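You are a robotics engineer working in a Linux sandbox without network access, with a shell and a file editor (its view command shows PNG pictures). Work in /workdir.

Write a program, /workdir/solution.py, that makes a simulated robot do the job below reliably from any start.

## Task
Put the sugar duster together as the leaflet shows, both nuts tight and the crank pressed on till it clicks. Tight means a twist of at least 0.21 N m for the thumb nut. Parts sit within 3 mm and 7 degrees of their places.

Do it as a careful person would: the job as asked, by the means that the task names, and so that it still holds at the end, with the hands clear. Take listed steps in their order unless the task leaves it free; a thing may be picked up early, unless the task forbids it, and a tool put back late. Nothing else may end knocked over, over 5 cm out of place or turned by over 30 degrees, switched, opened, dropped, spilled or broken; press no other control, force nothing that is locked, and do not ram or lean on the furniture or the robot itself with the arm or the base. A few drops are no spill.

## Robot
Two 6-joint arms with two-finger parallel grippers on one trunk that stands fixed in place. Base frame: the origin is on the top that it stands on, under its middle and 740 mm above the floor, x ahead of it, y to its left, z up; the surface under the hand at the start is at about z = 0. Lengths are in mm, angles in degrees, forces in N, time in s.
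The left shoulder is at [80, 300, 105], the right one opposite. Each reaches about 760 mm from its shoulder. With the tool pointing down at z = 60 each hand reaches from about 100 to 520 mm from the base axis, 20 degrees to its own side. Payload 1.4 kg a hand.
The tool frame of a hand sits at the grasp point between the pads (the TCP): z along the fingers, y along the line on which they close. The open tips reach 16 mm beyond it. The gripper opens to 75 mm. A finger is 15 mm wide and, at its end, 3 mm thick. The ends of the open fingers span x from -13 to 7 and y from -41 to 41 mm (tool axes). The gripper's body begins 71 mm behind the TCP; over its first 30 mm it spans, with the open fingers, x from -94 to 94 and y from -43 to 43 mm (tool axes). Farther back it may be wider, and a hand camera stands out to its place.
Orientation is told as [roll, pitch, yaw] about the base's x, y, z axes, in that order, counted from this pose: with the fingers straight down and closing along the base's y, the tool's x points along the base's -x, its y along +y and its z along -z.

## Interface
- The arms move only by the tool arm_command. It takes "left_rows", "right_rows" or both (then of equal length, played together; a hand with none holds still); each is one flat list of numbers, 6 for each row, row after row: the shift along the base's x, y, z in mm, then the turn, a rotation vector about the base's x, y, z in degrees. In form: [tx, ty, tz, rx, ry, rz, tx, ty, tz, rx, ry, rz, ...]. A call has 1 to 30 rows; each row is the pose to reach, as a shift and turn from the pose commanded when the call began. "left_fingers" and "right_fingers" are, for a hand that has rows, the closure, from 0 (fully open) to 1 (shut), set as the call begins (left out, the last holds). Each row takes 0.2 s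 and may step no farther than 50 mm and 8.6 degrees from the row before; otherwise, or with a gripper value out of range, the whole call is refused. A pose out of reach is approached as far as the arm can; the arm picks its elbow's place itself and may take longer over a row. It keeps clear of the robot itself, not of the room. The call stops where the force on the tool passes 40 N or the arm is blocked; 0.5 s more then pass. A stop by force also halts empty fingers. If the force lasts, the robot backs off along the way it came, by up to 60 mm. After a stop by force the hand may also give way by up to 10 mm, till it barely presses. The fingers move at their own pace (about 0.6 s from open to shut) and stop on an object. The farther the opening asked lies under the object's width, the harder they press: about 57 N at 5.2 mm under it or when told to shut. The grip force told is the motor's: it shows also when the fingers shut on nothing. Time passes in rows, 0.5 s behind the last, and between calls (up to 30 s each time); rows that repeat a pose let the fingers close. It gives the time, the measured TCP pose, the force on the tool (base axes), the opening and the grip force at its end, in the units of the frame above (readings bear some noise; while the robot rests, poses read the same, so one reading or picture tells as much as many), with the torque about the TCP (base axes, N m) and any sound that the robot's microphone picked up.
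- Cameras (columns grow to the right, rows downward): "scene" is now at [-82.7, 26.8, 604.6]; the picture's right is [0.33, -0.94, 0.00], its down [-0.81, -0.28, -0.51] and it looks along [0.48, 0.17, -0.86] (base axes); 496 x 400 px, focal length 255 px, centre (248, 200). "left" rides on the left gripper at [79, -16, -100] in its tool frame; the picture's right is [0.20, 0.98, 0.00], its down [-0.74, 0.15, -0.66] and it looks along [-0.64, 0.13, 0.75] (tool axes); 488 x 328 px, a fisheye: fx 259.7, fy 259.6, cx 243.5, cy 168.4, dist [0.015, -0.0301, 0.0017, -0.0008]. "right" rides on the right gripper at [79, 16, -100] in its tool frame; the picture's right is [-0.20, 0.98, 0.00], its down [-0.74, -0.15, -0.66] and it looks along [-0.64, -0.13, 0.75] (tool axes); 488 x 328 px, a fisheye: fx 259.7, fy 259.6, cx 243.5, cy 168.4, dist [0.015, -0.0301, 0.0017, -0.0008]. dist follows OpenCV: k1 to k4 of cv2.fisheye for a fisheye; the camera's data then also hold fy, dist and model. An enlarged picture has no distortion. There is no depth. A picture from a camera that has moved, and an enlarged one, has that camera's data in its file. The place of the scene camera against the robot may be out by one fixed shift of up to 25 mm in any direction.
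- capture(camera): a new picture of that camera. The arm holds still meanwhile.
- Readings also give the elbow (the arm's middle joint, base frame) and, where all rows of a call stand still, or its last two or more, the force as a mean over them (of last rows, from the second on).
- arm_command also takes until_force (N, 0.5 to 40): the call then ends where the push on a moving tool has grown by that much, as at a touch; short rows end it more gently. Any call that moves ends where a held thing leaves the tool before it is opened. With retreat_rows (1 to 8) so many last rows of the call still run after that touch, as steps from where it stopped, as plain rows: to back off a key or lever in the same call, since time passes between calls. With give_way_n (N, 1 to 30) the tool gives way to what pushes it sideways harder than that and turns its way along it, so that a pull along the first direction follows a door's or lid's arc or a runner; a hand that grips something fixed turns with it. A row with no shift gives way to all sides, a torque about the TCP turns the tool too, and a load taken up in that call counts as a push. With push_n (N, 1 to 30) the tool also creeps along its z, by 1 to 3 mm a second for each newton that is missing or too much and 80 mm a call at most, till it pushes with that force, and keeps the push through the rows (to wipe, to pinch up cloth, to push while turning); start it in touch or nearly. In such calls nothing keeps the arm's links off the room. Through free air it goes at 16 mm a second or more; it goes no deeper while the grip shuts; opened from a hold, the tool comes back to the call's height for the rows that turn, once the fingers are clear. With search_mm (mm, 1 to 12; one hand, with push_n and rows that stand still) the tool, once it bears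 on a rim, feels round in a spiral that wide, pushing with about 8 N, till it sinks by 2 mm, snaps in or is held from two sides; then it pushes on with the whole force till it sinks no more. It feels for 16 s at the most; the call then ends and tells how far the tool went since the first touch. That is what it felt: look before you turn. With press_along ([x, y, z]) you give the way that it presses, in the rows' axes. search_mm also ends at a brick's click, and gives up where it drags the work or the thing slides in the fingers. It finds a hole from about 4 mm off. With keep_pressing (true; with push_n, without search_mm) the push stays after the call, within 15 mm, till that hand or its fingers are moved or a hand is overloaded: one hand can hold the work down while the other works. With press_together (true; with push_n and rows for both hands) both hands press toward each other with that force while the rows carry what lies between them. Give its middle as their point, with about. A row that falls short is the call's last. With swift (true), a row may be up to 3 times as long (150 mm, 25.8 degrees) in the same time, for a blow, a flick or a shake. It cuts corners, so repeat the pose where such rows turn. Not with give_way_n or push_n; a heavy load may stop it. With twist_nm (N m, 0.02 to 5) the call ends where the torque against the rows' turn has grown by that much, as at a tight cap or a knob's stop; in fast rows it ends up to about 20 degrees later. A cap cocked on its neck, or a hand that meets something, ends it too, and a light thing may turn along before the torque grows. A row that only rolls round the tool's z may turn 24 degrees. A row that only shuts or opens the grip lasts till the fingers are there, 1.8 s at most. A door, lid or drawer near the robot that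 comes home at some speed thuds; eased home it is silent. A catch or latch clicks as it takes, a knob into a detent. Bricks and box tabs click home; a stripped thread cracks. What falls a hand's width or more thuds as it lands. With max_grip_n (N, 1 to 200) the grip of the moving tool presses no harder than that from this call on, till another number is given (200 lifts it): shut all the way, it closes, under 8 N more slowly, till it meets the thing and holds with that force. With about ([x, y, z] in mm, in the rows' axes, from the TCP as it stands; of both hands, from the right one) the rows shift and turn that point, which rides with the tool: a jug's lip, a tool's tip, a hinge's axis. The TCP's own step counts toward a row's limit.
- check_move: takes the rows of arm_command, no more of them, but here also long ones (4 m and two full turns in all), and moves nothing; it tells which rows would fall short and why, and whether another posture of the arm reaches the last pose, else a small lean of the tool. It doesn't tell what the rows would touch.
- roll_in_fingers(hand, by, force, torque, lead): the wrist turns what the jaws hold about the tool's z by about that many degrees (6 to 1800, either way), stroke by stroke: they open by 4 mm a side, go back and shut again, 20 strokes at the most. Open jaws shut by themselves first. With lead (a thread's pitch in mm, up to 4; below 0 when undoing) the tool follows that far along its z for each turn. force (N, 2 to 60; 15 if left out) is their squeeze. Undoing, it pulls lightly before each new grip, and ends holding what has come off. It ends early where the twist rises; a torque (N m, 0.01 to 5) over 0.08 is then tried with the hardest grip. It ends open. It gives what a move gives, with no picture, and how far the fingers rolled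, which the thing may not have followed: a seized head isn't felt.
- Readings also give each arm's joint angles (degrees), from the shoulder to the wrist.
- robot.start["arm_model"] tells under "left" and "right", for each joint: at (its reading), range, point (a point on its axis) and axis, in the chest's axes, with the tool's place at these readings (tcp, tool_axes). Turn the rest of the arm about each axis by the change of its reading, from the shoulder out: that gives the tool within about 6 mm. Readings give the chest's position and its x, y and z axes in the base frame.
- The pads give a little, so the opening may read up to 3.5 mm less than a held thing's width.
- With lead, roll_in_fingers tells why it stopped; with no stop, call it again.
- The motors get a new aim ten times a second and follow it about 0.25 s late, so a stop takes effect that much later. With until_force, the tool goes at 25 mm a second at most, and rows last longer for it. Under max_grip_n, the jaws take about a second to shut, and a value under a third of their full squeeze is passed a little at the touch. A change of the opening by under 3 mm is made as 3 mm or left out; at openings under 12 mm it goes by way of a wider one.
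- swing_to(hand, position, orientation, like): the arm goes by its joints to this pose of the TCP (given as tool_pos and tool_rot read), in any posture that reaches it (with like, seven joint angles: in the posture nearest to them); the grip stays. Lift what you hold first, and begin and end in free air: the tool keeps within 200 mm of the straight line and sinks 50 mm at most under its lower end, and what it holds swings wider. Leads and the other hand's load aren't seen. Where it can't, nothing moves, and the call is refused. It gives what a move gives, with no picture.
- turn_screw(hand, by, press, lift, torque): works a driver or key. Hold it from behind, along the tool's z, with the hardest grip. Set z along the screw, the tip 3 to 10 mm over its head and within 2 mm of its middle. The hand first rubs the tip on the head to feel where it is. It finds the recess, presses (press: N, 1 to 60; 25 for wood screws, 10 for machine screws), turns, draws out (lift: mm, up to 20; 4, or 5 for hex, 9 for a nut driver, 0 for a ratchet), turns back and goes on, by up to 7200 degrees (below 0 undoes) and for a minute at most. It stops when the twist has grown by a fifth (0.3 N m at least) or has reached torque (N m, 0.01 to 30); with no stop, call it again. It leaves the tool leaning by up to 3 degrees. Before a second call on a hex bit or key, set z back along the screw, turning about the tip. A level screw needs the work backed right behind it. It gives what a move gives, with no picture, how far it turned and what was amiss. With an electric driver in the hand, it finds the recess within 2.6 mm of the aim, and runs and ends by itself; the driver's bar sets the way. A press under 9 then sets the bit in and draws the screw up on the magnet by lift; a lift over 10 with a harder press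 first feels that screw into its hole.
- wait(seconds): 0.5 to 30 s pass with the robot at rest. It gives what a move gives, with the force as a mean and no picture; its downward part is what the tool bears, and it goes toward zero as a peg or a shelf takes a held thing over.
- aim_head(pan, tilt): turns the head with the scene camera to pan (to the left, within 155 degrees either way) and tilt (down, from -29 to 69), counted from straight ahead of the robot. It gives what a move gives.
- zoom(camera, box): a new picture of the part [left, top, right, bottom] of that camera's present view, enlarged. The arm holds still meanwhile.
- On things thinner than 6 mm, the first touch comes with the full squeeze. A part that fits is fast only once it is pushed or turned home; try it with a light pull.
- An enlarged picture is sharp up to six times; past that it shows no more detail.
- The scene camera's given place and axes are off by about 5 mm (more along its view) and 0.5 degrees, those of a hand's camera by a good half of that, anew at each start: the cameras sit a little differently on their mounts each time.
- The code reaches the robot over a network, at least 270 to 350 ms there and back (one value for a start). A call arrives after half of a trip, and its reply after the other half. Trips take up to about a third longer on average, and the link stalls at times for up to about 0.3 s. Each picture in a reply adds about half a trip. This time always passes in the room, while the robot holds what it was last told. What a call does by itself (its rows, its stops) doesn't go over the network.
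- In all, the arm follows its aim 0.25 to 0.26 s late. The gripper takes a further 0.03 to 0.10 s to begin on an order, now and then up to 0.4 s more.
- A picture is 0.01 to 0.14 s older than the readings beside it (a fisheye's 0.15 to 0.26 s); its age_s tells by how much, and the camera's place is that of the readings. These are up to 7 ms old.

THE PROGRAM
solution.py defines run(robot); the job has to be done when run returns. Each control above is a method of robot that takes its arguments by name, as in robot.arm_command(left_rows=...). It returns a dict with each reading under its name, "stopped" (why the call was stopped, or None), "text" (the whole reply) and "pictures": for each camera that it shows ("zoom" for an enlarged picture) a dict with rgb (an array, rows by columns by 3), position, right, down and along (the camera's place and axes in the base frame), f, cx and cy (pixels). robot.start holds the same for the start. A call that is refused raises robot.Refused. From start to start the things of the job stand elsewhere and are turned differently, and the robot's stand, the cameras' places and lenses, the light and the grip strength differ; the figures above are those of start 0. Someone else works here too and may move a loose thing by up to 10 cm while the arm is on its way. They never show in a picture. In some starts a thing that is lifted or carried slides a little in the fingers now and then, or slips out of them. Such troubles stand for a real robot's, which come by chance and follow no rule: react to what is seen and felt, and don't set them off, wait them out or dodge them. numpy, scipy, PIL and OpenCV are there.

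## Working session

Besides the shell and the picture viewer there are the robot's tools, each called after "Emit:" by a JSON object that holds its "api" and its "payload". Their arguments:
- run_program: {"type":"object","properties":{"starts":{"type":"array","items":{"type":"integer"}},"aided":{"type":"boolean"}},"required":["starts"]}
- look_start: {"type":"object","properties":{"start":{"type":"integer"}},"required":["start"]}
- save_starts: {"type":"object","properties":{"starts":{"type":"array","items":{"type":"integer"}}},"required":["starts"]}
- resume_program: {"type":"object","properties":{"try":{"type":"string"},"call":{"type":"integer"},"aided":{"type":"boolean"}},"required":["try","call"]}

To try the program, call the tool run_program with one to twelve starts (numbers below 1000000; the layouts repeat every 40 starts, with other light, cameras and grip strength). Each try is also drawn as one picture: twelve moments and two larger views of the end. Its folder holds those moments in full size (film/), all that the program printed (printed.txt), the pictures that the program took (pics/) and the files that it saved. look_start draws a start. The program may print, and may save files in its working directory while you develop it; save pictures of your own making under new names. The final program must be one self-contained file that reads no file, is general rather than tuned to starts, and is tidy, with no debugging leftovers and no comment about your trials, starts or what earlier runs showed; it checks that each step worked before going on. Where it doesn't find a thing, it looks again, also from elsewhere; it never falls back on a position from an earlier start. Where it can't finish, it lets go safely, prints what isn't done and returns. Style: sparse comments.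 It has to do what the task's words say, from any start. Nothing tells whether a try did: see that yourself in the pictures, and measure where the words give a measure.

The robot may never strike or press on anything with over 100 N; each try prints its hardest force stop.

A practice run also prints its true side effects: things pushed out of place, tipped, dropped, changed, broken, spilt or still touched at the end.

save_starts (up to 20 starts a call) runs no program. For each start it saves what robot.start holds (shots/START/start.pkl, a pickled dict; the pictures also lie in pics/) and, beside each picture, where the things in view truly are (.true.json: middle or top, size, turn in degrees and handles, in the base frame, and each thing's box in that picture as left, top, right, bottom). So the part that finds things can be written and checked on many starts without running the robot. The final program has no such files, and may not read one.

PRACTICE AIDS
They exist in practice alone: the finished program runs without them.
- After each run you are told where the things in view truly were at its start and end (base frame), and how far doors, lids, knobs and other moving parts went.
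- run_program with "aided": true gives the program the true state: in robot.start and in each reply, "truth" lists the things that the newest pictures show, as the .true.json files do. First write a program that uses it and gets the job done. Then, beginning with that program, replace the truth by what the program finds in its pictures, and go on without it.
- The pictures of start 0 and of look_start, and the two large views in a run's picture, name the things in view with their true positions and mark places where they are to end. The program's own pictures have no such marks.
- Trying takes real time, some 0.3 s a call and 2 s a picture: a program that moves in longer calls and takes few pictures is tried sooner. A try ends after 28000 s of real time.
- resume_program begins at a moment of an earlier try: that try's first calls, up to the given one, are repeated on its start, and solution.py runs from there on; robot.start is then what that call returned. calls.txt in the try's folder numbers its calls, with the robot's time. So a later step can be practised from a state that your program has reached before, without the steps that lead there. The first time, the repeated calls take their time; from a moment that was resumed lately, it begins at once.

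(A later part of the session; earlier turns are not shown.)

```bash
cd /workdir; cat src/i_hands.py src/g_plan.py
```

```text
# ---------------------------------------------------------------- picking up and putting down

TILTS = (15, 8, 22, 0, 27, 31, 35, 39, -8, 43, 45.5, 48, -16, -24, -31)


@dataclass
class Target:
    """Poses at which a part may end, and those relative to its end that it has to pass."""
    seats: list
    passes: list


@dataclass
class Plan:
    cost: float
    arm: Arm
    grip: Grip
    tool: np.ndarray  # in the frame of the part
    opening: float
    pick_turn: float
    seat: np.ndarray

    def hold(self, thing):
        """The part's pose, turned by its symmetry as the hand is to take it."""
        return upright(*thing.T[:3, 3], yaw_of(thing.T) + self.pick_turn)


@dataclass
class Load:
    thing: Thing
    plan: Plan
    origin: np.ndarray
    T: np.ndarray  # in the frame of the tool

    def held(self):
        return max(self.plan.grip.width - 7, 3) < self.plan.arm.opening < self.plan.grip.width + 1


def turns(kind):
    return np.arange(0, 360, kind.symmetry or 15)


def hover_height(kind, grip):
    return kind.height - grip.at[2] + 26


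class Hands(Bench):
    def __init__(self, robot):
        super().__init__(robot)
        self.trying, self.failed = None, []  # tool poses of grips

    def plan(self, thing, target, arms, staying=0):
        """The best way for one hand to take the thing to the target."""
        kind, best, stand = thing.kind, None, self.grounded(thing)
        others = [t for t in self.things() if t.kind.shape is not kind.shape or norm((t.T - thing.T)[:3, 3]) > 1]
        for arm, grip, tilt in itertools.product(arms, kind.grips, TILTS):
            for azimuth in grip.azimuths:
                G, cost = grip.tool(azimuth, tilt), grip.price + .12 * abs(tilt - 15) + .05 * abs(wrap(azimuth, 180))
                if best and cost > best.cost or tilt < 8 and azimuth % 180:
                    continue
                place = stance_costs(arm, [[S @ P @ G for P in target.passes] for S in target.seats],
                                     (grip.width, min(grip.width + 9, 75)), others)
                cost += place.min()
                for room, price in ((18, 0), (9, 5)):
                    if cost + price >= (best.cost if best else np.inf):
                        break
                    opening, up = min(grip.width + room, 75), hover_height(kind, grip)
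                    stances = [[raised(spun(stand, a) @ G, h) for h in (0, up / 2, up)] for a in turns(kind)]
                    pick = stance_costs(arm, stances, (grip.width, opening), others) + cost + price
                    pick += [sum(12 * (norm(logm(inv(T) @ s[0])) < 22) for T in self.failed) for s in stances]
                    pick += staying * np.array([min(norm(logm(inv(arm.tool()) @ s[2])[3:]), 30) for s in stances])
                    if pick.min() < (best.cost if best else np.inf):
                        best = Plan(pick.min(), arm, grip, G, opening, turns(kind)[pick.argmin()], target.seats[place.argmin()])
        return best

    def spot(self, arm, view, thing, doubt):
        """Corrects a standing thing's pose by the view, and tells whether it is there."""
        cov = spread(doubt, doubt, 1.5, .3, .3, thing.kind.yaw_doubt(doubt))
        match = Fit(view, [(thing.kind.shape, pose())], thing.T, cov, self.covers(arm, [thing])).best()
        log('  spot', thing.kind.name, '%.2f/%d' % (match.share, match.count), logm(inv(thing.T) @ match.T))
        if match.share > .5 and match.count > 25:
            thing.T = match.T
            return True
        return False

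    def look_round(self, arm, thing):
        """Corrects the poses of the thing, its neighbours and its tray."""
        view = arm.look(thing.box(45))
        if not self.spot(arm, view, thing, 7):
            self.loose.remove(thing)
            raise Trouble(f'the {thing.kind.name} is not where it was seen')
        self.furnish(thing)
        for other in self.loose:
            if other is not thing and norm((other.T - thing.T)[:2, 3]) < other.kind.radius + thing.kind.radius + 45:
                self.spot(arm, view, other, 4)
        for tray in self.trays.values():
            if tray.distance(thing.T[None, :3, 3])[0] < thing.kind.radius + 45:
                self.see_tray(tray, [view], 3, arm)

    def hover(self, thing, plan):
        up = hover_height(thing.kind, plan.grip)
        self.travel(plan.arm, plan.arm.joints(raised(plan.hold(thing), up) @ plan.tool), opening=plan.opening)

    def close_in(self, thing, plan):
        """Comes down from the hover till the open fingers stand round the thing."""
        arm, kind, G = plan.arm, thing.kind, inv(plan.tool)
        up, weights = hover_height(kind, plan.grip), np.array([.6, .6, .6, .4, .4, .5 if kind.symmetry else .1])
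        arm.slide(raised(plan.hold(thing), up - 15) @ plan.tool, 4)
        if not self.spot(arm, arm.look(thing.box(6)), thing, 2):
            raise Trouble(f'the {kind.name} is not where it was seen')
        arm.approach(G, plan.hold(thing), weights, [up - 19], 1)
        if up > 30:
            arm.slide(raised(plan.hold(thing), 5) @ plan.tool, 5)
        arm.approach(G, plan.hold(thing), weights, [0], 1)
        log('  at grip', arm.miss(G, plan.hold(thing)))

    def take(self, thing, target, plan):
        """Picks the thing up, by the plan or one that is better after a close look."""
        self.last, self.trying = thing, plan.hold(thing) @ plan.tool
        self.hover(thing, plan)
        self.look_round(plan.arm, thing)
        plan = self.plan(thing, target, [plan.arm], .2)
        if not plan:
            raise Trouble(f'the {thing.kind.name} cannot be taken as planned')
        arm, kind = plan.arm, thing.kind
        self.trying = plan.hold(thing) @ plan.tool
        log(kind.name, arm.hand, 'cost %.1f' % plan.cost, 'tilt %.0f' % lean_of(plan.tool @ pose(R=DOWN)), plan.opening, arm.reply['time_s'])
        if norm(logm(inv(arm.tool()) @ self.trying)[3:]) > 5 or abs(arm.opening - plan.opening) > 3:
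            self.hover(thing, plan)
        self.close_in(thing, plan)
        load = Load(thing, plan, spun(thing.T, plan.pick_turn), inv(arm.tool()) @ spun(thing.T, plan.pick_turn))
        arm.grip(0, max_grip_n=kind.squeeze)
        log('  opening', arm.opening, plan.grip.width)
        if not load.held():
            arm.grip(plan.opening, max_grip_n=200)
            raise Trouble(f'the {kind.name} was not caught')
        self.load = load
        self.loose.remove(thing)
        arm.slide(raised(arm.tool(), 32 if thing.T[2, 3] < 13 else max(32, target.passes[1][2, 3])), 5)
        self.see_load(2)

    def see_load(self, doubt=1., view=None):
        """Corrects the load's pose in the hand, where it may have slid."""
        load, arm, kind = self.load, self.load.plan.arm, self.load.thing.kind
        load.thing.T = arm.tool() @ load.T
        for doubt, view in (doubt, view), (6, None):
            if not load.held():
                break
            view = view or arm.look(load.thing.box(2 + 3 * doubt))
            cov = spread(*[1.5 * doubt] * 3, doubt, 1.5 * doubt, kind.yaw_doubt(1.5 * doubt))
            match = Fit(view, [(kind.shape, pose())], load.thing.T, cov, self.covers(arm, [load.thing])).best(.7, 5)
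            log('  load %.2f/%d' % (match.share, match.count), logm(inv(load.thing.T) @ match.T))
            if match.share > .55:
                load.thing.T, load.T = match.T, inv(arm.tool()) @ match.T
                return
        raise Trouble(f'the {kind.name} has slipped')

    def let_go(self, thing, plan):
        plan.arm.relax(min(plan.grip.width + 9, 75))
        plan.arm.slide(raised(plan.arm.tool(), hover_height(thing.kind, plan.grip) - 8), 5)

    def free_spots(self, kind):
        """Bare places between the arms, those within easy reach of both first."""
        self.park_idle()
        view, spots = self.head_view(0, 60), []
        for x, y in itertools.product(range(130, 480, 20), range(-260, 261, 20)):
            T = upright(x, y, self.ground_at(upright(x, y, 0)))
            disc = np.vstack([Thing(kind, T).box(border)[::2] for border in np.linspace(-kind.radius, 20, 6)])
            room = min(t.distance(disc + [0, 0, 4]).min() for t in self.things())
            if room > 3 and view.inside(view.pixels(disc)).all():
                cost = max(norm((T - arm.root)[:2, 3]) for arm in self.arms) - 2 * min(room, 20)
                spots.append((cost, T, view.tints(disc)))
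        usual = {z: np.median(np.vstack([tints for _, T, tints in spots if T[2, 3] == z]), axis=0)
                 for z in {T[2, 3] for _, T, _ in spots}}
        return [T for _, T, tints in sorted(spots, key=lambda spot: spot[0])
                if np.mean(norm(tints - usual[T[2, 3]], axis=1) < .1) > .95]

    def relay(self, thing, target):
        """Sets the thing down where a hand can take it on to its seat."""
        kind, tried = thing.kind, []
        for spot in self.free_spots(kind):
            if len(tried) > 11 or any(norm((spot - T)[:2, 3]) < 45 for T in tried):
                continue
            tried.append(spot)
            self.loose.remove(thing)
            rests = [spun(spot, a) for a in range(0, kind.symmetry or 1, 30)]
            onward = [self.plan(Thing(kind, T), target, self.arms) for T in rests]
            self.loose.append(thing)
            rest = Target([spun(T, a) for T, plan in zip(rests, onward) if plan and plan.cost < 25 for a in turns(kind)],
                          [pose(), pose((0, 0, 24))])
            plan = rest.seats and self.plan(thing, rest, self.arms)
            if plan:
                log('relay', kind.name, spot[:3, 3])
                self.take(thing, rest, plan)
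                return self.put_down(self.load.plan.seat)
        raise Trouble(f'no hand can take the {kind.name} to its place')

    def put_down(self, T):
        load, arm = self.load, self.load.plan.arm
        self.travel(arm, arm.joints(raised(T, 24) @ inv(load.T)))
        try:
            self.see_load()
        except Trouble:
            if not load.held():
                raise
        arm.slide(raised(T, 6) @ inv(load.T), 4)
        arm.approach(load.T, T, np.array([.1, .1, .3, .5, .5, .05]), [3], 1)
        arm.slide(raised(T, -3) @ inv(load.T), 2, learn=False)
        log('  put down', arm.miss(load.T, T))
        load.thing.T, self.load = T, None
        self.loose.append(load.thing)
        self.let_go(load.thing, load.plan)
        self.spot(arm, arm.look(load.thing.box(8)), load.thing, 3)

    def set_aside(self):
        """Puts the load back where it came from, or else on a bare place."""
        load, arm, kind = self.load, self.load.plan.arm, self.load.thing.kind
        for back in [True, False] if kind is not COLUMN and load.origin[2, 3] < 13 else [False]:
            spots = [load.origin] if back else self.free_spots(kind)[:40]
            rests = [spun(upright(*T[:3, 3], yaw_of(T)), a) for T in spots for a in turns(kind)]
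            costs = stance_costs(arm, [[raised(T, h) @ inv(load.T) for h in (1, 24)] for T in rests],
                                 (arm.opening, min(arm.opening + 10, 75)), self.things())
            if np.isfinite(costs).any():
                return self.put_down(rests[costs.argmin()])
        raise Trouble(f'there is no place to put the {kind.name} down')

    def fetch(self, thing, target):
        """Gets the thing into a hand that can bring it to the target."""
        plan = self.plan(thing, target, self.arms)
        if not plan:
            self.relay(thing, target)
            plan = self.plan(thing, target, self.arms)
        if not plan:
            raise Trouble(f'no hand can take the {thing.kind.name} to its place')
        self.take(thing, target, plan)


# ---------------------------------------------------------------- keeping clear

def finger_points():
    top, points = finger(1), []
    for k in np.linspace(0, 2, 15):
        i = min(int(k ** 1.5 / 2 ** .5), 1)
        ring = top[4 * i:4 * i + 4] + (k ** 1.5 / 2 ** .5 - i) * (top[4 * i + 4:4 * i + 8] - top[4 * i:4 * i + 4])
        for a, b in ((0, 2), (1, 3)):
            points += list(np.linspace(ring[a], ring[b], 2 + int(norm(ring[a] - ring[b]) / 14)))
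    return np.array(points)


FINGER_POINTS = finger_points()
HAND_BALLS = np.array([(x, y, -78, 23) for x in (-80, -56, -32, -8) for y in (-28, 0, 28)]
                      + [(-44, 0, -115, 36), (-44, 0, -160, 40), (-82, 0, -105, 22)])
CAMERA_BALLS = np.array([(86, -17, -109, 23)] + [(x, -12, -115, 13) for x in (-5, 15, 35, 55)])
RISES = [(0, 0), (-4, -2), (-2, -8), (-8, -4), (0, -18), (-14, -5), (-12, -14), (0, -35), (-24, -4), (-24, -18),
         (-12, -35), (-40, 0), (-40, -20)]  # of shoulder and elbow
PEDESTAL = Hull(np.r_[corners(24, 110, 0), corners(24, 110, 56), corners(54, 54, 62)])


def hand_balls(arm, T, opening, load=None):
    """The hand at this pose, and the points of its load, as rows of centre and radius."""
    fingers = np.c_[FINGER_POINTS + [0, opening / 2, 0], np.zeros(len(FINGER_POINTS))]
    hand = [fingers, fingers * [1, -1, 1, 1], HAND_BALLS, CAMERA_BALLS * [1, arm.side, 1, 1]]
    hand = np.vstack(hand if load is None else hand + [np.c_[load, np.zeros(len(load))]])
    return np.c_[apply(T, hand[:, :3]), hand[:, 3]]


def link_balls(arm, q):
    _, P, hinges = arm.chain(q + arm.errors[:6])
    centres = [*np.linspace(P[2], P[3], 6), P[4] + 62 * arm.side * hinges[4] + .3 * (P[3] - P[4])]
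    return np.c_[centres + arm.errors[6:9], np.full(len(centres), 50)]


def balls(arm, q, opening, load=None):
    return np.r_[hand_balls(arm, arm.tool(q), opening, load), link_balls(arm, q)]


def own_gap(arm, q, opening):
    """How much nearer to its upper arm and to either shoulder the robot would let the hand come."""
    if q[2] < 115 and q[0] < 55:
        return 99
    T, P, _ = arm.chain(q)
    hand, along = hand_balls(arm, T, opening), (P[2] - P[1]) / 264
    side = np.array([1, np.sign(T[1, 3]) * arm.side, 1])
    C = hand[:, :3] - P[1]
    gaps = [norm(hand[:, :3] * side - P[1], axis=1) - 49, PEDESTAL.distance(hand[:, :3] * side - arm.root[:3, 3]),
            norm(C - np.outer(np.clip(C @ along, 0, 264), along), axis=1) - 40]
    return (gaps - .7 * hand[:, 3]).min()


def clearances(sets, things, most=20):
    """The least distance of each set of balls to the table and to each of the things."""
    B = np.array(sets)
    flat = B.reshape(-1, 4)
    gaps = np.full((len(things) + 1, len(flat)), float(most))
    gaps[0] = np.minimum(flat[:, 2] - flat[:, 3], most)
    for gap, thing in zip(gaps[1:], things):
        box = thing.box()
        low, high = box.min(0) - most, box.max(0) + most
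        near = np.flatnonzero(((flat[:, :3] + flat[:, 3:] > low) & (flat[:, :3] - flat[:, 3:] < high)).all(1))
        if len(near):
            gap[near] = np.minimum(thing.distance(flat[near, :3]) - flat[near, 3], most)
    return gaps.reshape(len(gaps), *B.shape[:2]).min(2).T


def stance_costs(arm, stances, openings, things):
    """What speaks against each stance: tool poses to pass through, with the fingers working at the first."""
    costs = np.full(len(stances), np.inf)
    joints = [[arm.joints(T, exact=False) for T in stance] for stance in stances]
    leeway = np.array([min(arm.leeway(q) for q in qs) for qs in joints])
    own = np.array([min(own_gap(arm, q, openings[1]) for q in qs) if spare > 3 else 0 for qs, spare in zip(joints, leeway)])
    able = np.flatnonzero(own > 7)
    if len(able):
        sweep = np.linspace(*openings, 4)[:-1]
        gaps = clearances([np.vstack([hand_balls(arm, T, openings[1]) for T in stances[i]]
                                     + [hand_balls(arm, stances[i][0], opening) for opening in sweep]
                                     + [link_balls(arm, joints[i][0])]) for i in able], things)
        first = np.array([joints[i][0] for i in able])
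        costs[able] = (np.where(gaps.min(1) > .8, .25 * (np.maximum(8 - gaps, 0) ** 2).sum(1), np.inf)
                       + .08 * np.maximum(14 - leeway[able], 0) ** 2 + .08 * np.maximum(22 - own[able], 0) ** 2
                       + .03 * np.abs(first[:, 4] - 90) + .01 * np.abs(first[:, 5]))
    return costs


def steps(a, b):
    n = int(np.ceil(np.abs((b - a) / [3.5, 3.5, 4, 6, 6, 8]).max()))
    return list(np.linspace(a, b, n + 1)[1:])


def route(arm, start, goal, things, load=None, wanted=16):
    """Joint angles from the start to the goal, rising no more than the things ask for, and their least gap."""
    options = []
    for shoulder, elbow in RISES:
        rise = np.array([0, shoulder, elbow, -shoulder - elbow, 0, 0])
        high = [np.clip(q + rise, np.minimum(LOWEST + 4, q), np.maximum(HIGHEST - 4, q)) for q in (start, goal)]
        for way in high, [high[0], goal], [start, high[1]]:
            stops, path = [start, *way, goal], [start]
            for a, b in zip(stops, stops[1:]):
                path += steps(a, b)
            gaps = clearances([balls(arm, q, arm.opening, load) for q in path], things).min(1)
            gaps = np.minimum(gaps, [min(own_gap(arm, q, arm.opening) - 4, 10 * arm.leeway(q)) for q in path])
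            between = gaps[1:-1].min(initial=99)
            options.append((between - min(wanted, gaps[0] - 1, gaps[-1] - 1), between - min(gaps[0] - 1, 0), path[1:]))
            if options[-1][0] >= 0:
                return path[1:], options[-1][1]
    _, gap, path = max(options, key=lambda option: option[0])
    return path, gap
```

```bash
cd /workdir; cat src/d_parts.py src/c_vision.py
```

```text
# ---------------------------------------------------------------- the kit

@dataclass
class Grip:
    """The fingers close on this width round a point of the part, their lowest corner at its height."""
    at: tuple
    width: float
    azimuths: tuple = (0,)
    price: float = 0

    def tool(self, azimuth, tilt):
        x = .5 + tilt / 12
        rise = max((corner - x) * np.sin(np.radians(tilt)) for corner in (-5, 6.5))
        return pose(np.add(self.at, [0, 0, rise]), tool_axes(azimuth, tilt)) @ pose((-x, 0, -16))


@dataclass(eq=False)
class Kind:
    """A sort of part. Its frame is under the middle of its foot; a symmetry of 0 means round."""
    name: str
    shape: Shape
    radius: float
    height: float
    paint: list
    grips: list = field(default_factory=list)
    symmetry: float = 0
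    squeeze: float = 200
    swivel: float = 0  # how far it may have turned unseen

    def yaw_doubt(self, doubt):
        return max(doubt, self.swivel) if self.symmetry else .01


@dataclass(eq=False)
class Thing:
    kind: Kind
    T: np.ndarray

    def item(self):
        return self.kind.shape, self.T

    def distance(self, P):
        return self.kind.shape.distance(apply(inv(self.T), P))

    def box(self, border=0):
        r = self.kind.radius + border
        t = np.radians(np.arange(0, 360, 45))
        return apply(self.T, [(r * np.cos(a), r * np.sin(a), z) for a in t for z in (0, self.kind.height)])


SPAN = 98


def base_shape():
    shape = Shape().solid(block(124.7, 74.65, 0, 13.4)).loop(corners(124.7, 74.65, 13.4))
    shape.tube(4, 14, 38).lathe((4, 14), (4, 37), (3, 38))
    for x in (-SPAN, SPAN):
        shape.box(13.85, 13.85, 14, 44, (x, 0), bore=8.3)
    return shape


def ring_shape():
    return Shape().tube(16, 0, 9, 5.45).lathe((16, 0), (16, 9), (5.45, 9), (4.45, 8))


def pan_shape():
    return (Shape().tube(61, 0, 4).tube(62.4, 6, 14, 62).tube(65.7, 19, 20, 64.4).tube(10, 0, 22)
            .lathe((61, 0), (66, 20), (64.4, 20), (60.5, 4), (10, 4), (10, 22), (8, 24)))


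def grid_shape():
    shape = Shape().tube(16, 0, 26, 11.5).lathe((16, 0), (16, 26), (11.5, 26)).tube(57, 7.7, 7.75, 55)
    for r in np.linspace(23.5, 56, 5):
        shape.wire(r, 7.75, .6)
    return shape


def column_shape():
    return Shape().box(8, 8, 2, 105).loop(corners(8, 8, 2)).tube(2.9, 105, 123).lathe((2.9, 105), (2.9, 123), (2, 124))


def bridge_shape(r=31.9, bore=22.2, half=13, length=112, hole=3.9):
    shape = Shape().tube(r, 0, 10, bore).lathe((r, 0), (r, 10), (bore, 10), (bore, 0))
    for s in (-1, 1):
        shape.solid(block((length - 26) / 2, half, 0, 10, (s * (length + 26) / 2, 0))).lathe((hole, 10), at=(s * SPAN, 0))
        for z in (0, 10):
            edge = np.array([(s * x, y, z) for x, y in ((30, -half), (length, -half), (length, half), (30, half))])
            shape.lines += zip(edge, edge[1:])
    return shape


def nut_shape():
    return Shape().tube(7.7, 0, 4).tube(14.2, 4, 14, 3.35).lathe((7.7, 0), (7.7, 4), (14.2, 4), (14.2, 14), (3.35, 14))


def collar_shape(cup=24.4, floor=19):
    return (Shape().tube(21, 2, 16, 17).tube(28, 16, floor, 17).tube(28, floor, 30, cup)
            .lathe((19.1, 0), (21, 2), (21, 16), (28, 16), (28, 30), (cup, 30), (cup, floor), (17, floor)))


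def tube_shape():
    return Shape().tube(24, 1, 52, 21).lathe((24, 1), (24, 52), (21, 52), (21, 0))


def cup_shape(bore=17.7, body=20.5, under=46, low=1):
    return (Shape().tube(body, low, under, bore).tube(27, under, 55, bore)
            .lathe((body, low), (body, under), (27, under), (27, 55), (bore, 55)))


def paddle_shape(r=17, fin=14.2, half=1.3, shaft=4, shoulder=78, tip=3):
    shape = Shape().tube(shaft, 0, shoulder).tube(tip, shoulder, 89)
    shape.lathe((shaft, fin), (shaft, shoulder), (tip, shoulder), (tip, 87.8), (1.8, 89))
    for yaw in range(0, 360, 60):
        shape.box((r - 4) / 2, half, 0, fin, ((r + 4) / 2, 0), yaw)
    return shape


def lid_shape():
    return (Shape().tube(17.3, 1, 6, 7.4).tube(27, 6, 16, 7.4)
            .lathe((17.3, 1), (17.3, 6), (27, 6), (27, 16), (7.4, 16)))


def bush_shape():
    return Shape().tube(7, .8, 10, 4.3).tube(12, 10, 20, 4.3).lathe((7, .8), (7, 10), (12, 10), (12, 20), (4.3, 20))


def crank_shape(knob=(45.8, 0)):
    return (Shape().tube(11, 0, 15.2).tube(9, 15, 17.1).lathe((11, 0), (11, 15.2), (9.1, 17.1))
            .box(21.6, 5.75, 0, 7.5, (30.6, 0)).loop(corners(21.6, 5.75, 0, (30.6, 0)))
            .tube(5.9, 7.5, 30, at=knob).tube(7.5, 22, 26, at=knob).lathe((6, 7.5), (8, 25.5), (6, 30), at=knob, smooth=True))


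def tray_shape(hx, hy):
    return Shape().solid(block(hx, hy, 0, 12), block(hx - 7, hy - 7, -9, 99)).loop(corners(hx, hy, 12.1))


def room_shape():
    """The leaflet and the walls, as they stand behind and beside the hopper tray."""
    leaflet = Hull([(x, y, z) for y in (-262, 166) for x, z in ((168, 0), (215, 300), (360, 0), (360, 300))])
    return Shape().solid(leaflet).solid(block(200, 1500, 0, 900, (555, 0))).solid(block(1500, 200, 0, 900, (0, -525)))


def dabs(colour, r, z, at=(0, 0)):
    t = np.radians(np.arange(20, 360, 45))
    return [(colour, np.c_[at[0] + r * np.cos(t), at[1] + r * np.sin(t), z + 0 * t])]


def askew(*angles, ends=(0,)):
    return tuple({end + side * a for end in ends for a in angles for side in (-1, 1)})


BASE = Kind('base', base_shape(), 146, 44, [('pale', corners(110, 60, 14)), ('pale', corners(50, 45, 14))], symmetry=180)
RING = Kind('bearing ring', ring_shape(), 16, 9, dabs('pale', 11, 9), [Grip((0, 0, 1.5), 32)])
PAN = Kind('catch pan', pan_shape(), 66, 24, dabs('plain', 35, 4), [Grip((0, 0, 7), 20)])
GRID = Kind('wire grid', grid_shape(), 57, 26, dabs('red', 13.5, 26), [Grip((0, 0, 11), 32)])
COLUMN = Kind('column', column_shape(), 12, 124, dabs('plain', 4, 70), [Grip((0, 0, 78), 16)], 90)
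BRIDGE = Kind('bridge', bridge_shape(), 113, 10, dabs('red', 27, 10) + [('red', corners(80, 7, 10))],
              [Grip((0, 0, -1), 64, askew(0, 20, 33, 43)), Grip((0, 0, 2), 64, askew(0, 20, 33, 43), 4)], 180)
NUT = Kind('thumb nut', nut_shape(), 14, 14, dabs('yellow', 9, 14), [Grip((0, 0, 2.5), 28)])
COLLAR = Kind('spout collar', collar_shape(), 28, 30, dabs('dark', 25, 28), [Grip((0, 0, 19.5), 56)])
TUBE = Kind('hopper tube', tube_shape(), 24, 52, dabs('plain', 22.5, 52), [Grip((0, 0, 28), 48)])
CUP = Kind('sieve cup', cup_shape(), 27, 55, dabs('yellow', 22, 55), [Grip((0, 0, 47), 54)], squeeze=20)
PADDLE = Kind('paddle', paddle_shape(), 17, 89, dabs('plain', 2, 40), [Grip((0, 0, 60), 8, (0, -15, 15, 30))], 60)
LID = Kind('lid', lid_shape(), 27, 16, dabs('red', 18, 16), [Grip((0, 0, 9), 54)])
BUSH = Kind('bush', bush_shape(), 12, 20, dabs('yellow', 8.5, 20), [Grip((0, 0, 13), 24)])
CRANK = Kind('crank', crank_shape(), 53, 30, dabs('dark', 6, 17) + dabs('red', 3, 24, (46, 0)),
             [Grip((0, 0, 3), 22, askew(0, 14, ends=(0, 180))), Grip((0, 0, 9), 22, askew(28, 40, ends=(0, 180)), 2),
              Grip((0, 0, 9.5), 22, askew(55, 75, ends=(0, 180)), 9)], 360, swivel=9)

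HOLDER = Kind('holder', Shape().box(14.5, 14.5, 0, 20, bore=9).loop(corners(14.5, 14.5, 0)), 21, 20, [], symmetry=90)
HOPPER_TRAY = Kind('hopper tray', tray_shape(160, 135).solid(block(17, 4, 0, 12, (118, 70))).solid(
    block(17, 4, 0, 12, (118, -70))), 210, 13, [], symmetry=180)
PAN_TRAY = Kind('pan tray', tray_shape(160, 145), 216, 13, [], symmetry=180)
TRAY_SIZES = {HOPPER_TRAY: (160, 135), PAN_TRAY: (160, 145)}
ROOM = Kind('room', room_shape(), 2000, 900, [])
POST = Kind('post', Shape().tube(54, 0, 70).tube(44, 0, 700), 50, 700, [])
SHOULDER = Kind('shoulder', Shape().tube(52, 0, 150).solid(block(38, 102, 0, 21)), 110, 150, [])


# ---------------------------------------------------------------- fitting shapes to pictures

class View:
    """A pinhole picture, taken from the camera pose T."""

    def __init__(self, picture, T):
        self.rgb, self.f, self.T = np.asarray(picture['rgb']), picture['f'], T
        self.centre = np.array([picture['cx'], picture['cy']]) - .5
        self.size = np.array(self.rgb.shape[1::-1])
        self.image = cv2.GaussianBlur(self.rgb.astype(np.float32), (0, 0), .8)
        self.gx = cv2.Sobel(self.image, -1, 1, 0, scale=1 / 8)
        self.gy = cv2.Sobel(self.image, -1, 0, 1, scale=1 / 8)
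        self.maps, self.colours = None, None

    def pixels(self, P):
        C = (P - self.T[:3, 3]) @ self.T[:3, :3]
        return C[..., :2] / np.maximum(C[..., 2:], 1) * self.f + self.centre

    def ground(self, u, z):
        rays = np.c_[(u - self.centre) / self.f, np.ones(len(u))] @ self.T[:3, :3].T
        return self.T[:3, 3] + rays * (z - self.T[2, 3]) / np.minimum(rays[:, 2:], -1e-6)

    def inside(self, u, border=3):
        return ((u > border) & (u < self.size - 1 - border)).all(-1)

    def across(self, P, D):
        u = self.pixels(P)
        t = self.pixels(P + .05 * D) - u
        return u, np.c_[-t[:, 1], t[:, 0]] / (norm(t, axis=1)[:, None] + 1e-12)

    def lookup(self, table, u, outside, *layer):
        shown = self.inside(u, 0)
        u = np.where(shown[..., None], u + .5, 0).astype(int)
        return np.where(shown, table[(*layer, u[..., 1], u[..., 0])], outside)

    def directions(self, P, D):
        n = self.across(P, D)[1]
        return np.round(np.arctan2(n[:, 1], n[:, 0]) * 8 / np.pi).astype(int) % 8

    def painted(self, colour):
        if self.colours is None:
            r, g, b = np.log(self.image + 8).transpose(2, 0, 1)
            red, yellow = (r - g > .5) & (b - g < .3), (b - g < -.42) & (r - g <= .5) & (r - g > -.1)
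            plain, light = ~red & ~yellow & (r - g > -.17) & (b - g < .3), g - np.median(g)
            self.colours = dict(red=red, yellow=yellow, plain=plain, dark=plain & (light < -.2), pale=plain & (light > 0))
        return self.colours[colour]

    def tints(self, P):
        """The colours at these points, with little weight on their brightness."""
        u = np.clip(self.pixels(P) + .5, 0, self.size - 1).astype(int)
        r, g, b = np.log(self.image[u[:, 1], u[:, 0]] + 8).T
        return np.c_[r - g, b - g, .1 * g]

    def edge_maps(self):
        """Distance to the nearest edge, for each of eight edge directions."""
        if self.maps is None:
            angle, strength = slopes(self.gx, self.gy)
            dx, dy = ((16 * strength * f(angle)).astype(np.int16) for f in (np.cos, np.sin))
            edge = cv2.Canny(dx, dy, 30, 60, L2gradient=True) > 0
            alike = [edge & (np.abs(np.cos(angle - k * np.pi / 8)) > .94) for k in range(8)]
            self.maps = np.array([cv2.distanceTransform((~a).astype(np.uint8), cv2.DIST_L2, 3) for a in alike])
        return self.maps

    def edges_near(self, u, n, reach):
        """Offsets along n and strengths of the three best edges at each point."""
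        steps = np.arange(-reach - 1, reach + 1.01, .5)
        X, Y = ((u[:, i, None] + n[:, i, None] * steps).astype(np.float32) for i in (0, 1))
        gx, gy = (cv2.remap(g, X, Y, cv2.INTER_CUBIC) for g in (self.gx, self.gy))
        nx, ny = n[:, 0, None, None], n[:, 1, None, None]
        a, along = np.sqrt(((gx * nx + gy * ny) ** 2).mean(2)), np.sqrt(((gy * nx - gx * ny) ** 2).mean(2))
        m = a[:, 1:-1]
        peak = np.where((m > a[:, :-2]) & (m >= a[:, 2:]) & (m > 1.2) & (along[:, 1:-1] < .5 * m + .3), m, 0)
        i, k = np.arange(len(u))[:, None], np.argsort(-peak, axis=1)[:, :3]
        bend = np.minimum(a[i, k] - 2 * a[i, k + 1] + a[i, k + 2], -1e-6)
        return np.where(peak[i, k] > 0, steps[k + 1] + .25 * (a[i, k] - a[i, k + 2]) / bend, 1e3), peak[i, k]


def slopes(gx, gy):
    xx, yy, xy = (gx * gx).mean(2), (gy * gy).mean(2), (gx * gy).mean(2)
    return .5 * np.arctan2(2 * xy, xx - yy), np.sqrt((xx + yy) / 2 + np.hypot((xx - yy) / 2, xy))


@dataclass
class Match:
    T: np.ndarray
    share: float = 0.
    count: int = 0
    information: np.ndarray = None


class Fit:
    """Finds the pose T of a rigid group of (shape, pose in the group) behind (shape, world pose) covers."""

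    def __init__(self, view, group, T, cov, covers=()):
        self.view, self.group, self.prior, self.cov, self.covers = view, group, T, cov, list(covers)
        self.weight = inv(cov)

    def visible(self, T, spacing):
        eye = self.view.T[:3, 3]
        step = spacing * norm(eye - T[:3, 3]) / self.view.f
        parts = [(shape.outline(apply(inv(T @ S), eye), step), S) for shape, S in self.group]
        P = np.vstack([apply(S, p) for (p, _), S in parts])
        D = np.vstack([d @ S[:3, :3].T for (_, d), S in parts])
        W = apply(T, P)
        keep = np.flatnonzero(self.view.inside(self.view.pixels(W)))
        for shape, S in [(shape, T @ S) for shape, S in self.group] + self.covers:
            S = inv(S)
            keep = keep[~shape.hides(apply(S, eye), apply(S, W[keep]))]
        return P[keep], D[keep]

    def search(self, seed):
        T, view, rng = self.prior, self.view, np.random.default_rng(seed)
        P, D = self.visible(T, 5)
        if len(P) < 12:
            return T
        some = rng.permutation(len(P))[:160]
        P, D = P[some], D[some]
        way = view.directions(apply(T, P), D @ T[:3, :3].T)
        best, cov = np.zeros((1, 6)), self.cov
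        for cap in (24, 14, 9, 6, 4, 3):
            X = np.r_[best, rng.multivariate_normal(best[:10].mean(0), cov, 1200 if len(best) == 1 else 400)]
            R = T[:3, :3] @ Rotation.from_rotvec(X[:, 3:], degrees=True).as_matrix()
            u = view.pixels(P @ R.transpose(0, 2, 1) + apply(T, X[:, :3])[:, None])
            miss = np.minimum(view.lookup(view.edge_maps(), u, .7 * cap, way) / cap, 1)
            best = X[np.argsort(miss.mean(1) + .002 * ((X @ self.weight) * X).sum(1))[:24]]
            cov = 1.3 * np.cov(best.T) + 1e-3 * self.cov
        return T @ expm(best[0])

    def refine(self, T):
        view = self.view
        slack = max(1, .25 * view.f / norm(view.T[:3, 3] - T[:3, 3]))
        for reach, sigma in ((6, 3), (4, 1.5), (3, .8 * slack), (1 + slack, .6 * slack)):
            P, D = self.visible(T, 4)
            if len(P) < 12:
                return Match(T)
            u, n = view.across(apply(T, P), D @ T[:3, :3].T)
            offsets, strengths = view.edges_near(u, n, reach)
            rows = np.arange(len(P))
            for _ in range(4):
                E = offsets - ((view.pixels(apply(T, P)) - u) * n).sum(1)[:, None]
                W = np.minimum(strengths / 6, 1) / (1 + (E / sigma) ** 2) ** 2
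                e, w = E[rows, W.argmax(1)], .2 * W.max(1)
                S = inv(view.T) @ T
                C = apply(S, P)
                g = np.c_[n, -(n * C[:, :2]).sum(1) / C[:, 2]] * view.f / C[:, 2:] @ S[:3, :3]
                J = np.c_[g, np.radians(np.cross(P, g))]
                H = (J.T * w) @ J
                T = T @ expm(np.linalg.solve(H + self.weight, (J.T * w) @ e + self.weight @ logm(inv(T) @ self.prior)))
        return Match(T, np.mean(np.abs(e) < slack), len(P), H)

    def best(self, enough=.75, tries=3):
        found = []
        for seed in range(tries):
            found.append(self.refine(self.search(seed)))
            if found[-1].share > enough:
                break
        return max(found, key=lambda match: match.share * min(match.count, 40))
```

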